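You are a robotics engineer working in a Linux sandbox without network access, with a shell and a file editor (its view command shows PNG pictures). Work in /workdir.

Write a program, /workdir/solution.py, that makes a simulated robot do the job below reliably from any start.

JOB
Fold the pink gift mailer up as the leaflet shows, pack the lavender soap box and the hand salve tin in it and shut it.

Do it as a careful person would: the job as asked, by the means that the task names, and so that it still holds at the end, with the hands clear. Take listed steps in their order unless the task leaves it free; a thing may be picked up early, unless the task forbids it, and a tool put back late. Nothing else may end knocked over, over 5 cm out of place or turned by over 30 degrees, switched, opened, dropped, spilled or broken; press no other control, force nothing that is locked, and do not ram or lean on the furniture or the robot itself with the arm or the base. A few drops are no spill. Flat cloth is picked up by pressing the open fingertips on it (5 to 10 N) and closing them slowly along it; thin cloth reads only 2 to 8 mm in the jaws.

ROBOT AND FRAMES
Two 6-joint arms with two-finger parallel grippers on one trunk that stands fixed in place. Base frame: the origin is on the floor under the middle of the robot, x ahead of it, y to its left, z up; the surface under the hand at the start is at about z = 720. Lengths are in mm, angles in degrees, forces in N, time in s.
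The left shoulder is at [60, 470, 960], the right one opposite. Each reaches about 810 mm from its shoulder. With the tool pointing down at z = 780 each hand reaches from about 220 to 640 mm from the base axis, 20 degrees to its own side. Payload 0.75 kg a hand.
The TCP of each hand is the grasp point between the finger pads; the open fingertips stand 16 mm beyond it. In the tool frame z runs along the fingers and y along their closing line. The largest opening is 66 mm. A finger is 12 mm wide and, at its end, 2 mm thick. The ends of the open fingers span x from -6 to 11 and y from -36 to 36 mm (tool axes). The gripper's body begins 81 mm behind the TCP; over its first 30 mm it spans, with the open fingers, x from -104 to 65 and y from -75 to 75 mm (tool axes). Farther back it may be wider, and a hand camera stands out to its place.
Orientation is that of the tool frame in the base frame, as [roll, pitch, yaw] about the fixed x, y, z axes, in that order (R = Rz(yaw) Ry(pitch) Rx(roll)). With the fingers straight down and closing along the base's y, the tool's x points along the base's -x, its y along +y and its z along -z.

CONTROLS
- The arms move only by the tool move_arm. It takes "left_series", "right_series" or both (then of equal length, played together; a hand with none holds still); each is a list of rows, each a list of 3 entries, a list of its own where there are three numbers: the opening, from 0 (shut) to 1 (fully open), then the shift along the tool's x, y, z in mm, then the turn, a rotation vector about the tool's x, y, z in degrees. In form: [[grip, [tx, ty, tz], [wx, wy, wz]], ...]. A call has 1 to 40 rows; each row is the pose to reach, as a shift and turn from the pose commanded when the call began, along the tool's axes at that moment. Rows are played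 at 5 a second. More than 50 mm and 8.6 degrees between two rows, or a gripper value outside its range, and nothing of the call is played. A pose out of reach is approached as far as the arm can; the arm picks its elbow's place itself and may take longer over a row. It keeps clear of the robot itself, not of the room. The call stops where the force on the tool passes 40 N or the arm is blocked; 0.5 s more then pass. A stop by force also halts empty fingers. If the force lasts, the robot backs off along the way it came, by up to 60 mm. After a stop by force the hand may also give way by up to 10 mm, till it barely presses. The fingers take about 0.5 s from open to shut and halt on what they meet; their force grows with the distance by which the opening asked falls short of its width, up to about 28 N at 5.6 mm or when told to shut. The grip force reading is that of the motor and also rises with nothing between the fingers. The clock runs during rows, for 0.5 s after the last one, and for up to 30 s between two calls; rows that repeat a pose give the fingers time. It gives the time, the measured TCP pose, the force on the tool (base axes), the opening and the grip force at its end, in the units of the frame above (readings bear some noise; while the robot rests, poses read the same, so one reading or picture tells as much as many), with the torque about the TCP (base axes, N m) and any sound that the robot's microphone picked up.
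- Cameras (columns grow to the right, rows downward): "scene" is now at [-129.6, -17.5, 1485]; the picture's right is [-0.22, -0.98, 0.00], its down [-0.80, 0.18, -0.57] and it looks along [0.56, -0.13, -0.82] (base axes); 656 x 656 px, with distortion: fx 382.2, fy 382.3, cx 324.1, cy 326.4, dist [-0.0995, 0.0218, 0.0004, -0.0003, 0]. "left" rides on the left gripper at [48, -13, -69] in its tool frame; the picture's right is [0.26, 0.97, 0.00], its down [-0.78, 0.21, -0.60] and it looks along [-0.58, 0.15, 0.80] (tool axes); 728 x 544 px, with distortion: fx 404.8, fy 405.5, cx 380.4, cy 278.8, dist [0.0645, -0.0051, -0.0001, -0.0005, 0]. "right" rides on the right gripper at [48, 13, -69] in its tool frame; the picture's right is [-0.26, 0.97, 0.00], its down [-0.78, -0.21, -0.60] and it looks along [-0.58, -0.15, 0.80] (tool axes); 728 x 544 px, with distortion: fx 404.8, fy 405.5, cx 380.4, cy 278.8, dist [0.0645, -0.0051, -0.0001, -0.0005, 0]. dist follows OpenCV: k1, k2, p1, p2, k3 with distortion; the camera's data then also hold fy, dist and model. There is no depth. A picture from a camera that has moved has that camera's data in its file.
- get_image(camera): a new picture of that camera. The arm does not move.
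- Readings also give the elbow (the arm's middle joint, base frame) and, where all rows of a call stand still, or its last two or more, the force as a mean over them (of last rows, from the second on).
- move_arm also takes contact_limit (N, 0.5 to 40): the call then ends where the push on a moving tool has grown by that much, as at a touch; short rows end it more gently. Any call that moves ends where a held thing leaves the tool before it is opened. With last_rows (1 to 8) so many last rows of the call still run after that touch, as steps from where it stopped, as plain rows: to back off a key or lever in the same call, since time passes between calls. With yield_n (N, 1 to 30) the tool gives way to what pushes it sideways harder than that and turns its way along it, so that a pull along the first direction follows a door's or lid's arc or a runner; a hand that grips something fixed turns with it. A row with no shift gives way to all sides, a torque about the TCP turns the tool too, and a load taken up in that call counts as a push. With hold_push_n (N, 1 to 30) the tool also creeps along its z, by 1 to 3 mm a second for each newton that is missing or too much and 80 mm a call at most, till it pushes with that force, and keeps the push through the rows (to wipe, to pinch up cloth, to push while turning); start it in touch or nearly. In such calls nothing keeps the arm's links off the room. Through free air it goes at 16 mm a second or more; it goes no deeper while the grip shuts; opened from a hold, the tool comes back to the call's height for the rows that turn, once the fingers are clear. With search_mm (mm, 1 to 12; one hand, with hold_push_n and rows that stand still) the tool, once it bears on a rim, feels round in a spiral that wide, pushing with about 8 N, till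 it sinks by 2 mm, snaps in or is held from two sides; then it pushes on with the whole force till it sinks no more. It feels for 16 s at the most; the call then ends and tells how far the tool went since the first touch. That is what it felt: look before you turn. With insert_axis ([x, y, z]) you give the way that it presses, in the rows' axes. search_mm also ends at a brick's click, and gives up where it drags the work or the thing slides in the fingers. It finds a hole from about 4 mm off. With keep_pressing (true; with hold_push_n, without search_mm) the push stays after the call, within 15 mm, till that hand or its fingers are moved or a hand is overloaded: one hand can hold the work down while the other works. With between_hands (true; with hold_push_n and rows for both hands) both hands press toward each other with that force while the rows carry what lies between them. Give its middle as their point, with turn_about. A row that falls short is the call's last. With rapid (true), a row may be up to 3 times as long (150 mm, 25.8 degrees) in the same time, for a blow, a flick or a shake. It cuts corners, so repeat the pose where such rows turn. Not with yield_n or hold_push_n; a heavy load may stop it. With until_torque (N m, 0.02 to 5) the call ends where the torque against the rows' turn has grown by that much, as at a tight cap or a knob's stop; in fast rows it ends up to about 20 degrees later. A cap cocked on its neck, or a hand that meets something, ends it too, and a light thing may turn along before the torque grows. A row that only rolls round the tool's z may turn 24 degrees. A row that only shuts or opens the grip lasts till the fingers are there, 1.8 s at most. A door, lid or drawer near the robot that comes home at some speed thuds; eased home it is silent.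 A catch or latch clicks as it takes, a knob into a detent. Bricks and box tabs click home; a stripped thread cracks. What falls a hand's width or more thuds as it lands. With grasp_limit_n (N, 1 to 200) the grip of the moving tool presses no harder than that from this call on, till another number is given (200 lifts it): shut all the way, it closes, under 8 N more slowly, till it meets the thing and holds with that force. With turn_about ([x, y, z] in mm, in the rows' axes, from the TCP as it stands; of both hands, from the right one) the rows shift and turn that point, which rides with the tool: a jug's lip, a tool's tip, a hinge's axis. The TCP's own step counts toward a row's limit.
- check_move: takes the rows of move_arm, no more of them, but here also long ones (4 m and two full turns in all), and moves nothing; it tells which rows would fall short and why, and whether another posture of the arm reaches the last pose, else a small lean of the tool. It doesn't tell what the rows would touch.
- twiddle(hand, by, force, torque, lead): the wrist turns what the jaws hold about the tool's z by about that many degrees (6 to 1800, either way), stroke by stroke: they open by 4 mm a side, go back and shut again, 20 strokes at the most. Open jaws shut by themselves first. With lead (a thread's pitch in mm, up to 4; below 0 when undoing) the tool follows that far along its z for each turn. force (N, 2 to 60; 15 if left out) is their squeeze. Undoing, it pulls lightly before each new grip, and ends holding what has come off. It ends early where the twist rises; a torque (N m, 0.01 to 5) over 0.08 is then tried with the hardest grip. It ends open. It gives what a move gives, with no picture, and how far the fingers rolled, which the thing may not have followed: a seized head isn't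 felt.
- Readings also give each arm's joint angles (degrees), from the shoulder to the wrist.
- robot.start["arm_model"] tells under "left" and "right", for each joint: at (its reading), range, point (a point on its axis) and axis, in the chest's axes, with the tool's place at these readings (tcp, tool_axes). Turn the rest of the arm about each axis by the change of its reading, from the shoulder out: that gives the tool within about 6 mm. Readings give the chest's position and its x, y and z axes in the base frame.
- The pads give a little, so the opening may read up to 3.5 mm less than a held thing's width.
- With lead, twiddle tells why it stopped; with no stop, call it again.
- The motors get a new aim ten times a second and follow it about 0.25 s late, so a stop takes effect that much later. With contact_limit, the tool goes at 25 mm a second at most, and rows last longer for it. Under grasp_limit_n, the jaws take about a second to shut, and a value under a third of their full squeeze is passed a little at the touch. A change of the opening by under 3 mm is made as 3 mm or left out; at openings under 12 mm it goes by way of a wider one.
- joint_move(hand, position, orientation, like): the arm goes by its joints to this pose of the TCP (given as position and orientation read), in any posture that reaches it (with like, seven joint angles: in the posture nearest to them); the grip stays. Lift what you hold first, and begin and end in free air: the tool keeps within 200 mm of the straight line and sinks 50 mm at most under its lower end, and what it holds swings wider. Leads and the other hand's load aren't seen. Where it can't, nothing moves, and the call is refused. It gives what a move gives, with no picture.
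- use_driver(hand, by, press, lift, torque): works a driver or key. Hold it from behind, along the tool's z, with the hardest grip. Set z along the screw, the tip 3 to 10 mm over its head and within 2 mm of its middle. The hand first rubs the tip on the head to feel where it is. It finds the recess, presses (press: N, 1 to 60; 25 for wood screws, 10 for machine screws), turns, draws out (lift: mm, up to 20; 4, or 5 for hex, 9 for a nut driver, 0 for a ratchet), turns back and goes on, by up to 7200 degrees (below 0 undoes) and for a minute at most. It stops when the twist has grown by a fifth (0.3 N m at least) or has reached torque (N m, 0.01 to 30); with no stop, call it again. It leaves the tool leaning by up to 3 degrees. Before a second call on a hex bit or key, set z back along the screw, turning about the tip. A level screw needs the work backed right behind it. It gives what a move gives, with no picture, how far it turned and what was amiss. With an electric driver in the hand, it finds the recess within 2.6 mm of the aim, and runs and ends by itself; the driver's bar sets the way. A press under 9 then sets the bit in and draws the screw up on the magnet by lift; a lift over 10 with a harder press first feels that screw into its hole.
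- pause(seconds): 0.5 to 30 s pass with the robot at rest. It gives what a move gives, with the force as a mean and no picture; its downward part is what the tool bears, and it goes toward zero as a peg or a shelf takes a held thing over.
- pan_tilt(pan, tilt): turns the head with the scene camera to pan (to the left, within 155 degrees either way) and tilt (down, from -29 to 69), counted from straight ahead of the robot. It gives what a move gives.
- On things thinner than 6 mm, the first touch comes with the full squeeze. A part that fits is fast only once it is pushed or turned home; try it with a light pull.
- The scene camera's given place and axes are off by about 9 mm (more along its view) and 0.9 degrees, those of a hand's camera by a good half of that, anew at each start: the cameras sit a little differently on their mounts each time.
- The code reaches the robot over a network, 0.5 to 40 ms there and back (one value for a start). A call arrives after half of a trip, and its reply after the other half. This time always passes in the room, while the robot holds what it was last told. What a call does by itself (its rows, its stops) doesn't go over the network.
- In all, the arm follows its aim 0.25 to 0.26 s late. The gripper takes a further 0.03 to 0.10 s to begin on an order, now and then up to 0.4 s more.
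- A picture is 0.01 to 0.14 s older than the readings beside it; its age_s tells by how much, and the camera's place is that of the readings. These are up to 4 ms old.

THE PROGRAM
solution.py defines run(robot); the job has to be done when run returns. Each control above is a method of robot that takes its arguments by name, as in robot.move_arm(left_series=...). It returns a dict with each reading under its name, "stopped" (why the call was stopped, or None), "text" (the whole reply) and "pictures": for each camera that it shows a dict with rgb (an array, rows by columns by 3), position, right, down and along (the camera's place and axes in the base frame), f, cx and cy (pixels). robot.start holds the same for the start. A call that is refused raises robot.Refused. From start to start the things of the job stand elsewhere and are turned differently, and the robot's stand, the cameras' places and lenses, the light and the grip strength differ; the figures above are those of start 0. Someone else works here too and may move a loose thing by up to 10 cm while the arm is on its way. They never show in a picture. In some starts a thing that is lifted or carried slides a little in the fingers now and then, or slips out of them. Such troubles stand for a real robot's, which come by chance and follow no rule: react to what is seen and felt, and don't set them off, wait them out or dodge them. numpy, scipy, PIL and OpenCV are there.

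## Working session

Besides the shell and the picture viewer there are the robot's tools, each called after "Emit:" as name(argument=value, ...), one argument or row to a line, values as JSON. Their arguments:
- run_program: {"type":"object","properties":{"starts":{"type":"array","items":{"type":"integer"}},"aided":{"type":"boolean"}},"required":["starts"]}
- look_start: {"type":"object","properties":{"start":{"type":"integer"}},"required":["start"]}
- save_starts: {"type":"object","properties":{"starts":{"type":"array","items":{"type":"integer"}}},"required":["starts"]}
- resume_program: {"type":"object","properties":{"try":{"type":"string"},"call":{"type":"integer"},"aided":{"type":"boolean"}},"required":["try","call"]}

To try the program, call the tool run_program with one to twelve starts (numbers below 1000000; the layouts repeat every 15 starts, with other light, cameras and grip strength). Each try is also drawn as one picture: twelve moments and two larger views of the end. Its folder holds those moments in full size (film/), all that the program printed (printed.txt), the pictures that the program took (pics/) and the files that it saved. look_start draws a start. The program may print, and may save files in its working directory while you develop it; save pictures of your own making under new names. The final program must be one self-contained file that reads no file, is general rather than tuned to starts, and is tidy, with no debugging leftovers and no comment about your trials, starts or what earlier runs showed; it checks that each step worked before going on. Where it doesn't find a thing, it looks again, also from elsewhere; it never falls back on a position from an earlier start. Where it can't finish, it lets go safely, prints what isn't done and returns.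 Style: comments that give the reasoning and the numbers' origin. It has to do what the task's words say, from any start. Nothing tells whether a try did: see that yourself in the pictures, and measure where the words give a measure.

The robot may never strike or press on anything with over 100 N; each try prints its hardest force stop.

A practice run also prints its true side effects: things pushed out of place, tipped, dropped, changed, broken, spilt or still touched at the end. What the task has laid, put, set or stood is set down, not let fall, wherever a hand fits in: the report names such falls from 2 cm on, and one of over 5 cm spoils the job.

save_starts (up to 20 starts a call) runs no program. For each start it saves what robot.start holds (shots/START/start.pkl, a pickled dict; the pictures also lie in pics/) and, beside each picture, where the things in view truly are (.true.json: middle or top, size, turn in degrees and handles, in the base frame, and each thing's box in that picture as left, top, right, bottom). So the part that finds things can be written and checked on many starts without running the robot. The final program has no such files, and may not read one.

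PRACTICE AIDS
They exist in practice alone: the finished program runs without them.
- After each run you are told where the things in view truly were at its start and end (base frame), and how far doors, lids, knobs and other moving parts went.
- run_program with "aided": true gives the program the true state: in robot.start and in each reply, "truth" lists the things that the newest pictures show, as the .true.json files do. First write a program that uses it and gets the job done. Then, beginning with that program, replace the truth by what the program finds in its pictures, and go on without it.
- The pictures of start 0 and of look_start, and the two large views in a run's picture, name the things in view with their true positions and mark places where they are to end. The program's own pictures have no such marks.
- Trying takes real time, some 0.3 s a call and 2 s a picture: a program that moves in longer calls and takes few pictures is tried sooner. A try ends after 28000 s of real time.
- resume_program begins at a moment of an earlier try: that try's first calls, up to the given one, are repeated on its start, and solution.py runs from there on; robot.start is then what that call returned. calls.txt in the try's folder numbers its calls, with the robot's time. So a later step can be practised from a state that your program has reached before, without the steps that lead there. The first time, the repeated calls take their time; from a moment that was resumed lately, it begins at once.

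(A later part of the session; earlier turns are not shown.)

```bash
cd /workdir && cat src/f_fold.py
```

```text
# ---------------------------------------------------------------- folding the walls

# Places (x, y, yaw) of the mailer at which the wrists reach what they have to: to start the back ear,
# to roll the back wall over, for the other walls, and to pack. At yaw -90 the lid points away from the robot.
NEAR = (297.0, 18.0, -90.0)
MIDDLE = (352.0, 10.0, -95.0)
WORK = (402.0, 15.0, -90.0)
PACK = (385.0, -15.0, -90.0)
ANY_ANGLE = range(0, 101, 10)
# How a side flap's outer wall, top and inner wall rest: flat, once stood up, once rolled over, and done.
SIDE_FOLDS = [(0, 0, 0), (45, 10, 12), (51, 45, 58), (90, 90, 90)]


def spring(angle, length):
    """Torque (N mm) of a crease of this length while it is folded to this angle; it yields from 12 degrees on."""
    return 0.0138 * length * min(angle, 12 + 0.44 * (angle - 12))


def sink(R, grip):
    """How far the lowest corner of the fingers' ends lies below their middle."""
    return 6 * abs(R[2, 0]) + (grip * OPENING / 2 + 2) * abs(R[2, 1])


class Folder(Watcher):
    """Folds the walls. A crease springs back to about 0.56 of what it was folded past 12 degrees, so each is overfolded."""

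    def other(self, arm):
        return self.left if arm is self.right else self.right

    def tool(self, toward_wrist, closing, camera):
        """Tool frame from directions in the mailer's frame; the camera comes on the side given."""
        m = self.mailer
        R = aim(-m.way(*toward_wrist), m.way(*closing))
        return R if R[:, 0] @ m.way(*camera) > 0 else R @ rot(180 * Z)

    def lies_at(self, place, shift, turn):
        off = self.mailer.place - place
        return np.hypot(*off[:2]) < shift and abs(off[2]) < turn

    def press(self, arm, u, v, R, grip=0.0, force=17.0, above=60, w=CARD):
        """Holds the mailer down with the fingertips at (u, v); left to itself it slides at under 1 N."""
        spot = self.mailer.at(u, v, w + sink(R, grip))
        self.play({arm: self.reach(arm, spot + 6 * Z, R, grip, above * Z)})
        self.go(arm, (spot,), (None, None, None, -6 * Z), step=3)
        tip, A = arm.pose()
        if grip:
            # Both fingertips are to bear alike, so a slant of the line between them is taken out.
            R = rot(np.degrees(A[2, 1]) * unit(np.cross(Z, A[:, 1]))) @ R
        self.go(arm, (vec(*spot[:2], tip[2]), R, None, -force * Z), step=3)
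        D(f"   press {arm.name} h {tip[2] - spot[2]:.1f} slant {66 * A[2, 1]:.1f} F {arm.force}")

    def hold_flap(self, arm):
        """Holds the mailer by the flat side wall on this hand's side; open fingers keep it from turning."""
        s = -arm.side
        self.press(arm, 153 * s, 0, self.tool((0.68 * s, 0, 0.73), (0, 1, 0), (s, 0, -1)), 1.0, 18)

    def leave_flap(self, arm):
        self.let_go(arm, (arm.goal[0] + self.mailer.way(-arm.side, 0, 1) * 90,))

    def drag(self, place):
        """Slides the mailer under the fingertips of both hands, which press on its flat side walls."""
        m = self.mailer
        spots = {arm: vec(-135 * arm.side, -8, CARD) for arm in self.arms}
        # Near the robot the hands lean forward, so that their bodies stay clear of the deck.
        tools = {arm: attitude(arm, 25, np.interp(m.at(*spots[arm])[0], (220, 330), (30, 5)), 0) for arm in self.arms}
        for arm in self.arms:
            spots[arm][2] += sink(tools[arm], 0)
        self.play({arm: self.reach(arm, m.at(*spots[arm]) + 6 * Z, tools[arm], 0.0, vec(0, 50 * arm.side, 60))
                   for arm in self.arms})
        self.both(*[[(m.at(*spots[arm]),), (None, None, None, -10 * Z)] for arm in self.arms], step=3)
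        # The fingertips slip by about a tenth of the way, and the table holds back with 3.5 N at each.
        way = 1.1 * (place - m.place)
        count = int(max(np.hypot(*way[:2]), 2.4 * abs(way[2])) / 2.5) + 1
        places = [m.moved(m.place + way * k / count) for k in range(count + 1)]
        self.play({arm: [(b.at(*spot), tools[arm], 0.0, -10 * Z + 3.5 * unit(b.at(*spot) - a.at(*spot)))
                         for a, b in zip(places, places[1:])] for arm, spot in spots.items()})
        self.both(*[[(arm.pose()[0], None, None, -10 * Z), (None, None, None, 0), (arm.pose()[0] + 10 * Z,),
                     (arm.pose()[0] + vec(0, 100 * arm.side, 70),)] for arm in self.arms])
        self.mailer = m.moved(place)

    def bring(self, place):
        for _ in range(4):
            if self.lies_at(place, 8, 3.5):
                return
            self.drag(place)
            self.update()
        check(self.lies_at(place, 8, 3.5), "the mailer could not be slid to its place")

    def nail(self, out, lean, camera, opening=OPENING, aside=(0, 0)):
        """Tool frame that leans out over an edge, and the way from the outer fingertip to the tips' middle."""
        o = vec(*out, 0)
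        R = self.tool(o * sin(lean) + Z * cos(lean) + vec(*aside, 0), o * cos(lean) - Z * sin(lean), camera)
        return R, -np.sign(R[:, 1] @ self.mailer.way(*o)) * R[:, 1] * opening / 2

    def nip(self, arm, edge, out, camera, tilt, aside=(0, 0)):
        """Starts a flat panel's crease, since no finger gets under card that lies on the table.

        One fingertip stands just behind the crease, the other squeezes the cut edge, and the hand tips back
        on the first. The edge then stays some 8 mm off the table."""
        m = self.mailer
        o = m.way(*out, 0)
        heel = m.at(*edge, CARD + 6 * np.hypot(*aside)) - OPENING * o

        def at(lean, off=0.0, up=0.0):
            R, nail = self.nail(out, lean, camera, aside=aside)
            return heel - nail + off * o + up * Z, R

        self.play({arm: self.reach(arm, *at(4.5, 5, 8), 1.0, 50 * Z)})
        # At 4.5 degrees the outer fingertip hangs 5.2 mm below the inner one, which so clears the card.
        self.go(arm, at(4.5, 5, 2.2), (*at(4.5, -1, 2.2), None, -1.5 * o), (), step=3)
        arm.bearing = arm.goal[1].T @ (heel - at(4.5)[0])
        self.go(arm, at(2.2, -1), (None, None, None, -15 * Z - 0.5 * o), step=3)
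        # 6.5 N carry the edge up by friction, and are far from buckling the card.
        self.go(arm, (None, None, 0.0), (), (), at(1.6, -1), (), (), grasp_limit_n=6.5)
        T(self, "nipped", arm)
        self.go(arm, *[at(a, -1) for a in (1, 0.3, -0.5, -2, -4, *np.arange(-8, -tilt, -6), -tilt)])
        T(self, "tilted", arm)
        held = arm.width
        self.call("pause", seconds=3)
        self.go(arm, (None, None, 1.0), (None, None, None, 0), at(-tilt, 5, 8), at(0, 7, 25), grasp_limit_n=200)
        arm.bearing = np.zeros(3)
        # With the panel between them the fingers stay over 55 mm apart.
        check(held > 55, "the fingers slid over the card's edge")

    def ear_grasp(self, wall, under=0.0, back=0.0, ear=None):
        """Pose that holds the right back ear while the back wall is folded so far.

        The ear is bent in at first, to keep the hand off the table, and out at last, for the same reason.
        At first the hand is also rolled ahead by 11 degrees, which keeps the wrist inside its range."""
        ear = np.interp(wall, (12, 100, 155), (50, 0, -55)) if ear is None else ear
        R, t = self.mailer.folded({"back": wall, "right back ear": ear}).frame("right back ear")
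        d = vec(cos(30), sin(30), 0)
        return t + R @ (vec(112, 90, CARD / 2 + under) + back * d), aim(-R @ d, R @ Z) @ rot(np.interp(wall, (12, 50), (-11, 0)) * Z)

    def start_back_ear(self):
        arm, other = self.right, self.left
        self.bring(NEAR)
        self.hold_flap(other)
        self.update()
        self.nip(arm, (144.9, 86), (1, 0), (0, -1, 0), 30, (0, -0.12))
        self.go(arm, (arm.goal[0] + vec(0, -60, 60),))
        self.leave_flap(other)
        check(self.update({"right back ear": ANY_ANGLE})["right back ear"] > 9, "the back ear still lies flat")

    def take_low_ear(self):
        """Gets hold of the right back ear; the long lid makes the flat back wall too heavy to start by its edge."""
        arm, other = self.right, self.left
        self.bring(MIDDLE)
        mark(self, "moved")
        self.press(other, -20, 40, self.tool((-0.6, -0.1, 0.8), (0, 1, 0), (-1, 0, -1)))
        self.update()
        m, R = self.mailer, self.ear_grasp(12)[1]
        # With the fingers half open, the lower one runs along the table and under the ear's edge.
        low = m.at(112, 90, 3.5) + np.sign(R[2, 1]) * R[:, 1] * OPENING / 4
        d = m.way(cos(15), sin(15), 0)
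        start = low + 45 * d
        self.bend_wrist(arm, -1)
        self.play({arm: self.reach(arm, start + 5 * Z, R, 0.5, vec(0, -30, 100))})
        self.go(arm, (start,), (start - 15 * d, None, None, -2 * d), (start - 22 * d + 4 * Z,), step=4)
        T(self, "under", arm, expect={"right back ear": 20})
        self.go(arm, (low + 5 * Z, None, None, 0), step=6)
        self.go(arm, (self.ear_grasp(4, 8)[0], None, 0.3), (*self.ear_grasp(12), 0.0), (), step=4)
        T(self, "pinched", arm, other, expect={"right back ear": 50, "back": 12})
        self.let_go(other, (other.goal[0] + m.way(-0.5, 0, 1) * 40,))
        self.hold_flap(other)
        return 12

    def take_raised_ear(self):
        """Gets hold of the right back ear where the back wall is already part of the way up."""
        arm = self.right
        self.bring(MIDDLE)
        self.hold_flap(self.left)
        folds = self.update({"back": ANY_ANGLE, "right back ear": ANY_ANGLE})
        wall, ear = folds["back"], folds["right back ear"]
        tip, R = self.ear_grasp(wall, 0, 60, ear)
        self.bend_wrist(arm, -1)
        self.play({arm: self.reach(arm, tip, R, 0.6, vec(-30, -60, 100))})
        self.go(arm, self.ear_grasp(wall, ear=ear), (None, None, 0.0), ())
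        return wall

    def raise_back(self):
        arm, other = self.right, self.left
        folds = self.update({"back": ANY_ANGLE, "right back ear": ANY_ANGLE})
        wall, ear = folds["back"], folds["right back ear"]
        if wall > 74:
            return
        if wall < 15 and ear < 9:
            self.start_back_ear()
        wall = self.take_low_ear() if wall < 15 and ear < 40 else self.take_raised_ear()
        check(arm.width > 1, "the fingers missed the back ear")
        self.go(arm, *[self.ear_grasp(a) for a in (*np.arange(wall + 8, 145, 10), 150)], step=8)
        T(self, "rolled", arm, expect={"back": 150, "right back ear": -48})
        # The ears' roots bear on the floor from 136 degrees on. Pressed on to 143, the wall comes to rest at 84.
        self.go(arm, (None, None, None, -18 * Z), ())
        T(self, "pressed", arm, expect={"back": 150, "right back ear": -48})
        self.call("pause", seconds=12)
        self.go(arm, (None, None, None, 0), *[self.ear_grasp(a) for a in range(140, 99, -10)],
                self.ear_grasp(86, ear=5), step=10)
        self.go(arm, (None, None, 0.5), self.ear_grasp(86, 0, 60, 5), (self.ear_grasp(86, 0, 60, 5)[0] + vec(0, -60, 100),))
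        self.go_home(arm)
        self.leave_flap(other)
        self.expect({"back": 85, "right back ear": -5, "left back ear": -10})
        check(self.update({"back": ANY_ANGLE})["back"] > 74, "the back wall does not stand")

    def front_push(self, angle, edge_push=0.0):
        """The stop at which the outer finger's flat inside bears on the front wall, folded to this angle."""
        m = self.mailer
        o = m.way(0, -1, 0)
        lean, opening = np.interp(angle, (90, 150), (12, 25)), np.interp(angle, (60, 100), (OPENING, 32))
        R, nail = self.nail((0, -1), lean, (-1, 0, 0), opening)
        ray, normal = o * cos(angle) + Z * sin(angle), Z * cos(angle) - o * sin(angle)
        # The fingertip reaches this far past the wall's edge, so that the edge cannot slip off it.
        depth = np.interp(angle, (9, 45, 75), (7.5, 8, 15))
        along = o * sin(lean) + Z * cos(lean) if angle < 90 - lean else ray
        # The spot lies left of the thumb notch; it moves right as the wall rises, to stay in the wrist's range.
        edge = m.at(np.interp(angle, (15, 70), (-42, -32)), -59.1, CARD / 2) + 62.8 * ray - CARD / 2 * normal
        force = spring(angle, 180) / (62.8 - depth) * normal - edge_push * ray
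        return edge - depth * along + nail, R, opening / OPENING, force

    def raise_front(self):
        arm = self.right
        wall = self.update({"front": ANY_ANGLE})["front"]
        if wall > 70:
            return
        self.bring(WORK)
        self.hold_flap(self.left)
        self.update()
        m, o = self.mailer, self.mailer.way(0, -1, 0)
        if wall < 25:
            self.nip(arm, (55, -121.9), (0, -1), (-1, 0, 0), 32)
            R, nail = self.nail((0, -1), 12, (-1, 0, 0))
            foot = m.at(-42, -121.9, 1.5) + nail
            self.go(arm, (foot + 5 * o + 20 * Z, R), (foot + 5 * o + 10 * Z,))
            self.go(arm, (foot + 4 * o,), (foot - 2 * o, None, None, -3 * o), (), step=5)
            # Low down the finger lifts the edge by friction, so it pushes 2.5 N toward the crease.
            self.go(arm, *[self.front_push(a, np.interp(a, (20, 45), (2.5, 0))) for a in (12, 15, 20, 25, 32, 40, 48)], step=10)
            T(self, "48", arm, self.left, expect={"front": 48})
            wall = 48
        else:
            tip, R, grip, _ = self.front_push(wall)
            self.play({arm: self.reach(arm, tip + 12 * o, R, grip, 60 * Z)})
        self.go(arm, *[self.front_push(a) for a in (*np.arange(wall + 8, 140, 8), 143)], step=10)
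        self.go(arm, (self.front_push(152)[0], None, None, -17 * Z), ())
        self.call("pause", seconds=10)
        T(self, "pressed", arm, expect={"front": 152})
        self.go(arm, *[(*self.front_push(a)[:3], 0) for a in (145, 130, 110, 90, 72)], (m.at(-30, -68, 100),), step=15)
        self.go(arm, (m.at(120, -60, 130),), (m.at(220, -30, 130),))
        self.leave_flap(self.left)
        self.expect({"front": 85, "right front ear": -10, "left front ear": -10})
        check(self.update({"front": ANY_ANGLE})["front"] > 70, "the front wall does not stand")

    def fold_ear(self, arm, wall):
        """Sweeps an ear in with the shut fingertips, low down, where the push does not tip its wall."""
        m, s, e = self.mailer, -arm.side, 1 if wall == "back" else -1
        ear = f"{arm.name} {wall} ear"

        def at(angle, r, force=1.0):
            # As it follows the ear round, the hand turns away from the wall and the lid above it.
            k = np.interp(angle, (45, 135), (0, 1))
            b = k * (28 if e > 0 else -17)
            R = self.tool((s * cos(b), -sin(b), 1.25 - 0.25 * k), (s * sin(b), cos(b), -0.45 * k * (e > 0)), (-s, 0, 1))
            A, t = m.folded({ear: angle}).frame(ear)
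            n = A[:, 2]
            tip = t + A @ vec(s * (89.75 + r), e * 77, 0) - n * (6 * abs(n @ R[:, 0]) + 2 * abs(n @ R[:, 1]))
            return vec(*tip[:2], TABLE + 14), R, 0.0, force * spring(angle, 58) / r * n

        out = m.way(s, 0, 0)
        start, R = at(0, 47)[:2]
        start = start + m.way(0, e, 0) * 32
        self.play({arm: self.reach(arm, start + 25 * out + 15 * Z, R, 0.0, 25 * Z)})
        # Folded to 155 degrees, the ear comes to rest at 80.
        self.go(arm, (start,), *[at(a, np.interp(a, (0, 45, 90, 155), (47, 43, 35, 42))) for a in (*range(0, 151, 15), 155)],
                step=12)
        T(self, ear, arm, expect={ear: 155})
        back = [at(a, r, 0) for a, r in ((135, 43), (115, 45), (95, 47), (75, 48))]
        self.go(arm, *back, (back[-1][0] + 20 * out,), (back[-1][0] + 55 * out + 20 * Z,), step=15)
        self.expect({ear: 82})

    def fold_ears(self, arm):
        walls = {f"{arm.name} {wall} ear": wall for wall in ("back", "front")}
        folds = self.update(dict.fromkeys(walls, (-10, 0, 85)))
        self.bring(WORK)
        self.hold_flap(self.other(arm))
        for ear, wall in walls.items():
            if folds[ear] < 55:
                self.update()
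                self.fold_ear(arm, wall)
        self.leave_flap(self.other(arm))
        self.go(arm, (arm.goal[0] + self.mailer.way(-arm.side, 0, 1) * 60,))
        folds = self.update(dict.fromkeys(walls, (85, 0, -10)))
        check(all(folds[ear] > 45 for ear in walls), f"the {arm.name} ears are not folded in")
        # A folded ear is seen edge on, so the picture tells its angle only roughly.
        self.expect(dict.fromkeys(walls, 82))

    def hold_wall(self, arm, place):
        """Takes hold of a finished side wall and draws the mailer to a place by it."""
        s = -arm.side
        R = self.tool((0, -sin(23), cos(23)), (1, 0, 0), (0, -1, 0))
        self.play({arm: self.reach(arm, self.mailer.at(89.8 * s, -12, 38), R, 24 / OPENING, 55 * Z)})
        self.go(arm, (None, None, 0.0), (), ())
        # Outer wall, ear and inner wall together read 8 mm.
        check(5 < arm.width < 12, f"the fingers missed the {arm.name} wall")
        self.update()
        m, to = self.mailer, self.mailer.moved(place)
        turn = to.R @ m.R.T
        self.go(arm, (to.at(0, 0) + turn @ (arm.goal[0] - m.at(0, 0)), turn @ arm.goal[1]), (None, None, None, -5 * Z),
                step=10, turn=3)
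        self.mailer = to

    def hold_left_ear(self, wall):
        """Pinches a folded ear and presses it down, which stands its wall upright."""
        arm, m = self.left, self.mailer
        # The back ear is held swung out by 20 degrees, which keeps this hand 60 mm away from the other one.
        v, swung, lean, grip = (32, 20, 48, 0.5) if wall == "back" else (-30, 0, 15, 0.7)
        R = self.tool((-sin(lean) * sin(swung), -sin(lean) * cos(swung), cos(lean)), (cos(swung), -sin(swung), 0), (0, -1, 0))
        u = -90.5 - 0.42 * swung
        self.play({arm: self.reach(arm, m.at(u, v, 48), R, grip, 55 * Z)})
        self.go(arm, (None, None, 0.0), (), (), grasp_limit_n=6)
        self.go(arm, (m.at(u, 0.7 * v, 39), None, None, -6 * Z), (), step=4)
        T(self, "ear held", arm)
        check(arm.width > 1, f"the fingers missed the left {wall} ear")

    def unhand(self, arm, *stops):
        self.go(arm, (None, None, None, 0), (None, None, 0.45), (arm.goal[0] + 70 * Z,), *stops, grasp_limit_n=200)

    def side_stop(self, arm, u, w, lean, opening=0.0, force=(0, 0)):
        """The stop with the inner fingertip at (u, w), leaning outward; force is outward and upward."""
        s, m = -arm.side, self.mailer
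        closing = vec(s * cos(lean), 0, -sin(lean))
        # Over the box the hand leans to the front as well: by 22 degrees to keep its body off the lid, and by
        # more where it would otherwise point along the forearm, so that the wrist had to whirl round.
        front = np.interp(lean, (0, 9, 22, 38, 56), (22, 27, 36, 36, 26)) * np.interp(u, (105, 170), (1, 0))
        up = vec(s * sin(lean), 0, cos(lean))
        R = self.tool(up * cos(front) - Y * sin(front), closing, (0, -1, 0))
        tip = m.at(*vec(s * u, -11, w) + closing * opening / 2 + up * 6 * sin(front))
        return tip, R, opening / OPENING, m.R @ vec(s * force[0], 0, force[1])

    def curl(self, arm, angle, r, lean):
        """The stop that holds the inner wall at this angle off the outer one, r mm from their crease.

        The outer finger stays at the outer wall, so the hand's squeeze does the folding and the box stays put."""
        u, w = 86.6 - r * sin(angle) - CARD / 2 * cos(angle), 66 - r * cos(angle)
        return self.side_stop(arm, u, w, lean, (95 - u) / cos(lean))

    def start_side(self, arm):
        """Takes a hold on the mailer with the other hand and, if the side flap still lies flat, starts it."""
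        s, other, flat = -arm.side, self.other(arm), self.mailer.folds[arm.name + " outer"] < 20
        if arm is self.left:
            self.hold_wall(other, WORK)
        elif flat:
            self.bring(WORK)
            self.hold_flap(other)
        if flat:
            self.update()
            self.nip(arm, (224.1 * s, -8), (s, 0), (0, 1, 0), 30)
            self.go(arm, (arm.goal[0] + self.mailer.way(s, 0, 1) * 80,))
            self.expect({f"{arm.name} inner": 9})
        if arm is self.right:
            # Held by the far flap, the floor would lift off the table as this wall goes up.
            if flat:
                self.let_go(other, (other.goal[0] + self.mailer.way(-0.3, 0, 1) * 100, None, 0.0))
            self.press(other, -10, -14, self.tool((-0.48, -0.07, 0.87), (0, 1, 0), (1, 0, 1)), above=90)
        # Only with the wrist bent backward do the joints' ranges last for the whole roll.
        self.bend_wrist(arm, -1)
        self.play({arm: self.swing(arm, *self.side_stop(arm, 260, 150, 45)[:3])})
        self.update()

    def raise_side(self, arm):
        """Stands the side flap up from wherever it rests, and ends astride it with its inner wall over the ears."""
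        def at(*stop):
            return self.side_stop(arm, *stop)

        name, outside = arm.name, self.mailer.way(-arm.side, 0, 0.5) * 50
        outer, top = (self.mailer.folds[f"{name} {panel}"] for panel in ("outer", "top"))
        arc = [at(93.2 + r * cos(a), r * sin(a), 50, opening, (-1, 0.4)) for a, r, opening in
               ((20, 118, 0), (32, 115, 0), (45, 112, 0), (60, 110, 0), (75, 108, 10), (88, 104, 25)) if a > min(outer, 50) - 20]
        if outer < 20:
            self.play({arm: self.reach(arm, *at(232, 8, 37)[:3], 40 * Z)})
            self.go(arm, at(230, 2, 37), at(220, 2, 37, 0, (-2.5, 0)), at(218, 10, 40, 0, (-2.5, 0.4)),
                    at(215, 23, 45, 0, (-2, 0.4)), step=4)
            T(self, "under", arm, expect={f"{name} inner": 20, f"{name} outer": 7})
        else:
            self.play({arm: self.reach(arm, *(arc[0] if top < 30 else at(105, 86, 54, OPENING))[:3], outside)})
        if top < 30:
            self.go(arm, *arc, step=10)
            self.go(arm, at(78, 95, 55, 40), at(68, 84, 56, 48), at(62, 72, 54, 56), step=6)
        else:
            # The outer finger rights the wall, and the inner one then keeps it so by bearing on the inner wall.
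            self.go(arm, at(60, 84, 54, OPENING), at(57, 78, 45, 53, (-2, 0)), self.curl(arm, 75, 28, 48), step=6)
        T(self, "astride", arm, expect={f"{name} inner": 40, f"{name} top": 50, f"{name} outer": 88})

    def close_side(self, arm):
        """Squeezes the inner wall against the outer one and pushes it down, so that its tabs go into their slots."""
        name = arm.name
        curls = (75, 28, 48), (60, 32, 38), (45, 40, 22), (32, 48, 9), (22, 50, 3)
        self.go(arm, *[self.curl(arm, *g) for g in curls], step=5, turn=5)
        T(self, "curl 22", arm, expect={f"{name} outer": 90, f"{name} inner": 83, f"{name} top": 75})
        mark(self, "curl" + name)
        self.go(arm, *[self.curl(arm, *g) for g in ((14, 46, 0), (7, 42, 0), (0, 38, 0))], step=3)
        self.go(arm, (None, None, 0.0), (), ())
        T(self, "squeezed", arm, expect={f"{name} outer": 90, f"{name} inner": 110, f"{name} top": 70})
        mark(self, "sq" + name)
        # Outer wall, ear and inner wall read 8 or 9 mm; more means that the tabs drag on the floor. Then the
        # fingers shut again while they rise, which lifts the inner wall a little.
        for _ in range(3):
            if arm.width > 11:
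                self.go(arm, (self.curl(arm, 0, 41, 0)[0], None, 22 / OPENING))
                self.go(arm, (self.curl(arm, 0, 35, 0)[0], None, 0.0), (), ())
                T(self, "squeezed again", arm)
        check(6 < arm.width < 12, f"the {name} inner wall does not lie against the outer one")
        # With a light grip the fingers slide down the wall and drag the inner wall along.
        self.go(arm, (), (), (), grasp_limit_n=7)
        self.go(arm, (None, None, None, -10 * Z), (self.curl(arm, 0, 46, 0)[0],), (), step=4)
        T(self, "slid", arm)
        # Should the wall spring open again, only wide open fingers let go of it without lifting the box.
        self.go(arm, (None, None, None, 0), (None, None, 1.0), (), (arm.goal[0] + self.mailer.way(-arm.side, 0, 4) * 80,),
                grasp_limit_n=200)

    def seat_side(self, arm):
        s, m = -arm.side, self.mailer
        R = self.tool((0.1 * s, -0.45, 1), (1, 0, 0), (0, -1, 0))
        self.play({arm: self.reach(arm, m.at(87 * s, -5, 80), R, 0.0, 20 * Z)})
        self.go(arm, (m.at(87 * s, -5, 68),), (None, None, None, -18 * Z), (), (), step=5)
        T(self, "seated", arm)
        self.let_go(arm, (arm.goal[0] + 50 * Z,), (arm.goal[0] + m.way(s, 0, 0.4) * 170,))
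        self.go_home(arm)

    def roll_side(self, arm):
        """Rolls a side wall over the ears till its tabs click into their slots."""
        s, other, outer = -arm.side, self.other(arm), arm.name + " outer"
        side = f"{outer}, {arm.name} top, {arm.name} inner"
        stands = self.update({side: SIDE_FOLDS})[outer] > 75
        if not stands:
            self.start_side(arm)
            self.raise_side(arm)
            self.go(other, (None, None, 0.35 * (other is self.right), 0), (other.goal[0] + 95 * Z,),
                    (self.mailer.at(-130 * s, -30, 130),))
        if arm is self.right:
            # While a wall leans out by 7 degrees or more, its ear stands too high for the side wall to go down.
            self.hold_left_ear("front")
            self.unhand(other)
            self.hold_left_ear("back")
        else:
            self.go_home(other)
        if not stands:
            self.close_side(arm)
        self.seat_side(arm)
        if arm is self.right:
            self.unhand(other, (self.mailer.at(-250, -30, 150),))
        self.expect({f"{arm.name} back ear": 90, f"{arm.name} front ear": 90, "front": 87, "back": 87})
        check(self.update({side: SIDE_FOLDS[::-1]})[outer] > 75, f"the {arm.name} wall does not stand")
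        check(self.clicks, f"the tabs of the {arm.name} wall did not click home")
        self.expect(dict.fromkeys(side.split(", "), 90))
        self.clicks = 0
```

```bash
cd /workdir && cat src/g_pack.py
```

```text
# ---------------------------------------------------------------- packing and shutting


class Packer(Folder):
    """Packs the gifts and shuts the lid."""

    def settle(self):
        """Finds the made-up box, and draws it to the packing place if it lies too far from there."""
        self.update()
        if not self.lies_at(PACK, 16, 6):
            self.hold_wall(self.right, PACK)
            self.go(self.right, (None, None, 0.35, 0), (self.right.goal[0] + 80 * Z,), (self.mailer.at(220, -30, 130),))
            self.update()

    def placing(self):
        """The right hand's attitude in the box: it leans to the front, which keeps its body off the lid."""
        return self.tool((0, -sin(22), cos(22)), (1, 0, 0), (0, -1, 0))

    def seek(self, gift):
        """Looks for a gift on the table, then in the box, then with the hand's camera round the box."""
        arm, m = self.right, self.mailer
        found = find_gift(self.scene(), gift)
        if found is not None and np.abs(m.R.T @ (found[0] - m.at(0, 0)))[0] > 90:
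            return found
        # With the fingers straight down the camera looks over the front wall, and the hand's body clears the lid.
        self.go(arm, (m.at(200, -35, 155), self.tool(Z, X, -Y), 1.0), (m.at(0, -35, 155),))
        found = find_gift(self.look(arm), gift)
        self.go(arm, (m.at(200, -35, 155),))
        for target in (m.at(170, 0), vec(370, -350, TABLE), vec(270, -250, TABLE)) if found is None else ():
            view = self.look_at(arm, target, [attitude(arm, 10, 10, roll) for roll in (0, 40)])
            found = view and find_gift(view, gift)
            if found is not None:
                break
        check(found is not None, f"the {gift.name} is not to be seen")
        return found

    def is_packed(self, gift, centre, angle):
        """Whether a gift lies in its half of the box, clear of where the wings and the tuck come down."""
        m = self.mailer
        u, v, _ = m.R.T @ (centre - m.at(0, 0))
        skew = abs(cos(angle - m.yaw)) if gift.length > gift.width else 0
        half_u, half_v = (gift.width + skew * gift.length) / 2, (gift.length + skew * gift.width) / 2
        D(f"   {gift.name} at u {u:.1f} v {v:.1f} skew {skew:.2f}")
        return abs(u - gift.slot) < 24 and abs(u) + half_u < 77 and half_u - abs(u) < 12 and -51 < v - half_v and v + half_v < 60

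    def grasp_pose(self, gift, centre, angle):
        """Across the gift's width, in the attitude that suits the arm best; the tips stay 6 mm off the floor."""
        arm, m, placing = self.right, self.mailer, self.placing()

        def ease(R):
            """How far the joints stay from their ends, and the wrist from straight, on the way to the box."""
            q, least = 1, 30
            for pose in [(centre + R @ vec(15, 0, -85), R), (centre, R)] + between((centre, R), (m.at(190, -10, 50), placing), 12):
                q = arm.joints(*pose, q)
                if q is None:
                    return -np.inf
                least = min(least, abs(q[4]), *(q - LOW), *(HIGH - q))
            return least - 0.05 * np.linalg.norm(rotvec(R.T @ placing))

        in_box = np.abs(m.R.T @ (centre - m.at(0, 0)))[0] < 90
        if gift.length > gift.width:
            turns = [(angle - m.yaw) % 180 - 90, (angle - m.yaw) % 180 + 90][:2 - in_box]
        else:
            turns = [0] if in_box else range(0, 360, 30)
        return centre + 6 * Z, max((rot(turn * Z) @ placing for turn in turns), key=ease)

    def pick(self, gift, centre, angle):
        arm = self.right
        # The gift is looked at again from just above, till it lies where the hand was aimed.
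        for _ in range(3):
            tip, R = self.grasp_pose(gift, centre, angle)
            self.play({arm: self.reach(arm, tip + R @ vec(15, 0, -85), R, 1.0, 30 * Z)})
            found = find_gift(self.look(arm), gift)
            check(found is not None, f"the {gift.name} is gone from where it was seen")
            shift = np.linalg.norm(found[0] - centre)
            centre, angle = found
            D(f"   {gift.name} shift {shift:.1f}", centre, round(angle))
            if shift < 15:
                break
        tip, R = self.grasp_pose(gift, centre, angle)
        self.go(arm, (tip - 35 * R[:, 2], R), (tip,), step=15)
        T(self, "at", arm)
        # 8 N hold ten times its weight and do not dent a carton.
        self.go(arm, (None, None, 0.0), (), (), (), grasp_limit_n=8)
        T(self, "gripped", arm)
        check(abs(arm.width - gift.width) < 5, f"the fingers missed the {gift.name}")
        return arm.pose()[0][2] - FOOT

    def put_in(self, gift, height):
        """Carries the held gift, low while it can, and sets it down in the box; height is the tips' above its foot."""
        arm, m = self.right, self.mailer
        spot = m.at(gift.slot, -5, CARD + height)
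        in_box = np.abs(m.R.T @ (arm.goal[0] - m.at(0, 0)))[0] < 90
        # The arm sags by 7 mm out here, which leaves the gift 10 mm over the wall.
        over_wall = [(m.at(190, -10, 45 + height), self.placing()), (m.at(150, -10, 85 + height),), (spot + 82 * Z,)]
        self.go(arm, (arm.goal[0] + 25 * Z,), *[] if in_box else over_wall, step=25)
        T(self, "over", arm)
        if arm.width > gift.width - 8:
            self.go(arm, (spot + 8 * Z, self.placing()), step=15)
            self.go(arm, (spot, None, None, -2 * Z), (), step=3)
            T(self, "down", arm)
        # The fingers open only a little, since the other gift may lie beside them.
        spot = arm.pose()[0] - m.way(np.sign(gift.slot), 0, 0) * 2
        self.go(arm, (spot, None, (gift.width + 7) / OPENING, 0), (vec(*spot[:2], TABLE + 100),), step=15, grasp_limit_n=200)
        self.go(arm, (m.at(200, -20, 130),))

    def pack(self, gift):
        self.go_home(self.left)
        for _ in range(4):
            self.settle()
            found = self.seek(gift)
            if self.is_packed(gift, *found):
                return
            self.put_in(gift, self.pick(gift, *found))
        raise Failed(f"the {gift.name} does not lie in the box")

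    def beside(self, arm, lean, camera):
        """Fingers that point at the lid's edge from the side, one before it and one behind."""
        return self.tool((-arm.side * cos(lean), 0, sin(lean)), (0, 1, 0), (0, 0, camera))

    def pinch_tuck(self, arm):
        R = self.beside(arm, 25, 1)
        self.play({arm: self.reach(arm, self.mailer.on("tuck", -60 * arm.side, 277, CARD / 2), R, 0.5, -90 * R[:, 2])})
        self.go(arm, (None, None, 0.0), (), (None, None, None, -8 * Z))
        T(self, "pinched", arm)
        check(arm.width > 1, "the fingers missed the tuck")

    def unpinch(self, arm):
        self.go(arm, (None, None, None, 0), (None, None, 0.5), (arm.goal[0] - 130 * arm.goal[1][:, 2],))

    def fold_wing(self, arm):
        """While the other hand holds the lid, one finger folds a wing right over and squeezes it against the other."""
        s, other, wing = -arm.side, self.other(arm), arm.name + " wing"
        self.settle()
        self.go_home(*self.arms)
        self.pinch_tuck(other)
        self.update()
        m, R = self.mailer, self.beside(arm, 15, -1)
        A, t = m.frame("lid")
        hinge, o, n = t + A @ vec(81.7 * s, 190, CARD / 2), s * A[:, 0], A[:, 2]
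        off = m.way(s, 0, 0.2) * 60

        def at(along, ahead, opening, force=2.0):
            """The front fingertip so far out from the crease and before the lid."""
            normal = unit(n * along - o * ahead)
            return hinge + along * o + (ahead - opening / 2) * n, R, opening / OPENING, force * normal

        self.play({arm: self.reach(arm, *at(36, -22, 10)[:3], off)})
        sweep = (36, 0, 25), (36, 18, 42), (32, 37, 58), (18, 46, 64), (2, 48, 64), (-20, 43, 56), (-35, 26, 34)
        # Squeezed flat on the lid, the wing comes to rest at 90 degrees.
        self.go(arm, *[at(*k) for k in sweep], (hinge - 36 * o + n * CARD / 2, None, 0.0, 0), (), step=10)
        T(self, f"{wing} squeezed", arm, expect={wing: 178})
        layers = arm.width
        self.go(arm, at(-33, 30, 45, 0), at(-15, 47, 64, 0), at(10, 48, 64, 0), at(30, 45, 64, 0), step=12)
        self.go(arm, (arm.goal[0] + 2 * off,))
        self.unpinch(other)
        # Lid and wing together read 6 mm, the lid alone 2.
        check(layers > 4, f"the fingers missed the {wing}")
        self.expect({wing: 90})
        check(self.update({wing: (90, 0)})[wing] > 60, f"the {wing} is not folded in")
        self.expect({wing: 90})

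    def fold_tuck(self):
        """Folds the tuck to 100 degrees only. It rests at 56, and its spring against the front wall keeps the lid shut."""
        arm = self.right
        self.pinch_tuck(arm)
        m = self.mailer
        A, t = m.frame("tuck")
        spot, R = A.T @ (arm.goal[0] - t), A.T @ arm.goal[1]

        def at(angle):
            A, t = m.folded({"tuck": angle}).frame("tuck")
            return t + A @ spot, A @ R, None, 0

        self.go(arm, *[at(a) for a in range(0, 101, 10)], turn=5)
        T(self, "tuck 100", arm, expect={"tuck": 100})
        self.call("pause", seconds=6)
        self.go(arm, *[at(a) for a in range(90, 59, -10)])
        self.unpinch(arm)
        self.go(arm, (m.at(200, 20, 240),))
        self.expect({"tuck": 56})
        check(self.update({"tuck": (56, 0)})["tuck"] > 35, "the tuck is not folded")

    def lid_hand(self, tilt):
        """The right hand's attitude astride the lid, and the way from its back finger to its front one."""
        lean = np.interp(tilt, (-48, 0, 20), (60, 25, 14))
        R = self.tool((sin(lean), -cos(lean) * sin(tilt), cos(lean) * cos(tilt)), (0, cos(tilt), sin(tilt)), (-1, 0, 0))
        return R, self.mailer.way(0, -cos(tilt), -sin(tilt))

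    def lid_push(self, angle, tilt, v=220, opening=OPENING, gap=0.0, force=1.0):
        """The stop with the back fingertip on the lid, which is folded to this angle."""
        R, ahead = self.lid_hand(tilt)
        A, t = self.mailer.folded({"lid": angle}).frame("lid")
        back = t + A @ vec(0, v, -gap - 6 * abs(A[:, 2] @ R[:, 0]))
        return back + ahead * opening / 2, R, opening / OPENING, force * A[:, 2]

    def ridge_pinch(self, angle, fold):
        """The stop with one fingertip on the lid and one on the tuck, so that the opening sets the fold between them."""
        R, ahead = self.lid_hand(min(angle + fold / 2 - 90, 18))
        m = self.mailer.folded({"lid": angle, "tuck": fold})
        front, n = m.on("tuck", 0, 269), m.frame("lid")[0][:, 2]
        opening = (front - m.on("lid", 0, 200)) @ n / (ahead @ n)
        force = np.interp(fold, (60, 100), (0.5, 2.2)) * m.frame("tuck")[0][:, 2]
        return front - ahead * opening / 2, R, opening / OPENING, force

    def lid_angle(self):
        """How far the lid is down. From the front a lid that is ajar has the outline of a shut one, so a hand looks from the side."""
        m = self.mailer
        view = self.look_at(self.right, m.at(40, 0, 70), [attitude(self.right, 35, 0, roll) for roll in (90, 60)])
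        check(view is not None, "the lid cannot be looked at")
        self.mailer = likeliest(view, m, [{"lid": angle} for angle in range(0, 91, 10)])
        self.expect({"tuck": max(56, self.mailer.folds["lid"])})
        D("   lid", self.mailer.folds["lid"])
        return self.mailer.folds["lid"]

    def shut(self):
        arm, other = self.right, self.left
        self.settle()
        # The left hand's open fingers hold the box down by the outer edge of its left wall, clear of the lid.
        R = self.tool((-sin(35), 0, cos(35)), (0, 1, 0), (1, 0, 1))
        self.press(other, -94.5, -18, R, 1.0, 15, w=65.8 - 6 * sin(35))
        folds = self.update()
        if folds["tuck"] < 35:
            self.fold_tuck()
        mark(self, "flaps")
        m = self.mailer
        if m.folds["lid"] < 30:
            self.play({arm: self.reach(arm, *self.lid_push(0, -48, gap=8)[:3], m.way(0.3, 0.5, 0.8) * 70)})
            self.go(arm, *[self.lid_push(a, a - 50) for a in (0, 10, 20, 30, 40, 48)], step=6)
        else:
            self.play({arm: self.reach(arm, *self.lid_push(m.folds["lid"], -2, gap=5)[:3], 50 * Z)})
        T(self, "lid 48", arm, other, expect={"lid": 48})
        self.expect({"lid": 55})
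        # The tuck's edge clears the front wall only if it is folded past 110 degrees while the lid passes 60.
        self.go(arm, *[self.ridge_pinch(48, a) for a in (60, 70, 80, 90, 97, 104, 111, 118)], step=5)
        T(self, "tuck 118", arm, expect={"lid": 48, "tuck": 118})
        self.go(arm, *[self.ridge_pinch(*k) for k in ((54, 118), (60, 118), (65, 116), (70, 112))], step=5)
        T(self, "in", arm, expect={"lid": 70, "tuck": 112})
        self.go(arm, self.lid_push(71, 14, 195, 52), *[self.lid_push(a, 10, 195) for a in (74, 80, 88)], step=6)
        self.go(arm, self.lid_push(90, 10, 195, force=4), ())
        T(self, "press", arm, expect={"lid": 90, "tuck": 90})
        # Time lets the lid's crease creep, so that it springs back the less.
        self.call("pause", seconds=10)
        self.let_go(arm, (arm.goal[0] + 60 * Z,), (arm.goal[0] + m.way(1, 0, 0.5) * 170,))
        self.leave_flap(other)
        self.go_home(other)
        self.expect({"lid": 90, "tuck": 90})
        self.update()
        check(self.lid_angle() > 85, "the lid does not stay shut")
```

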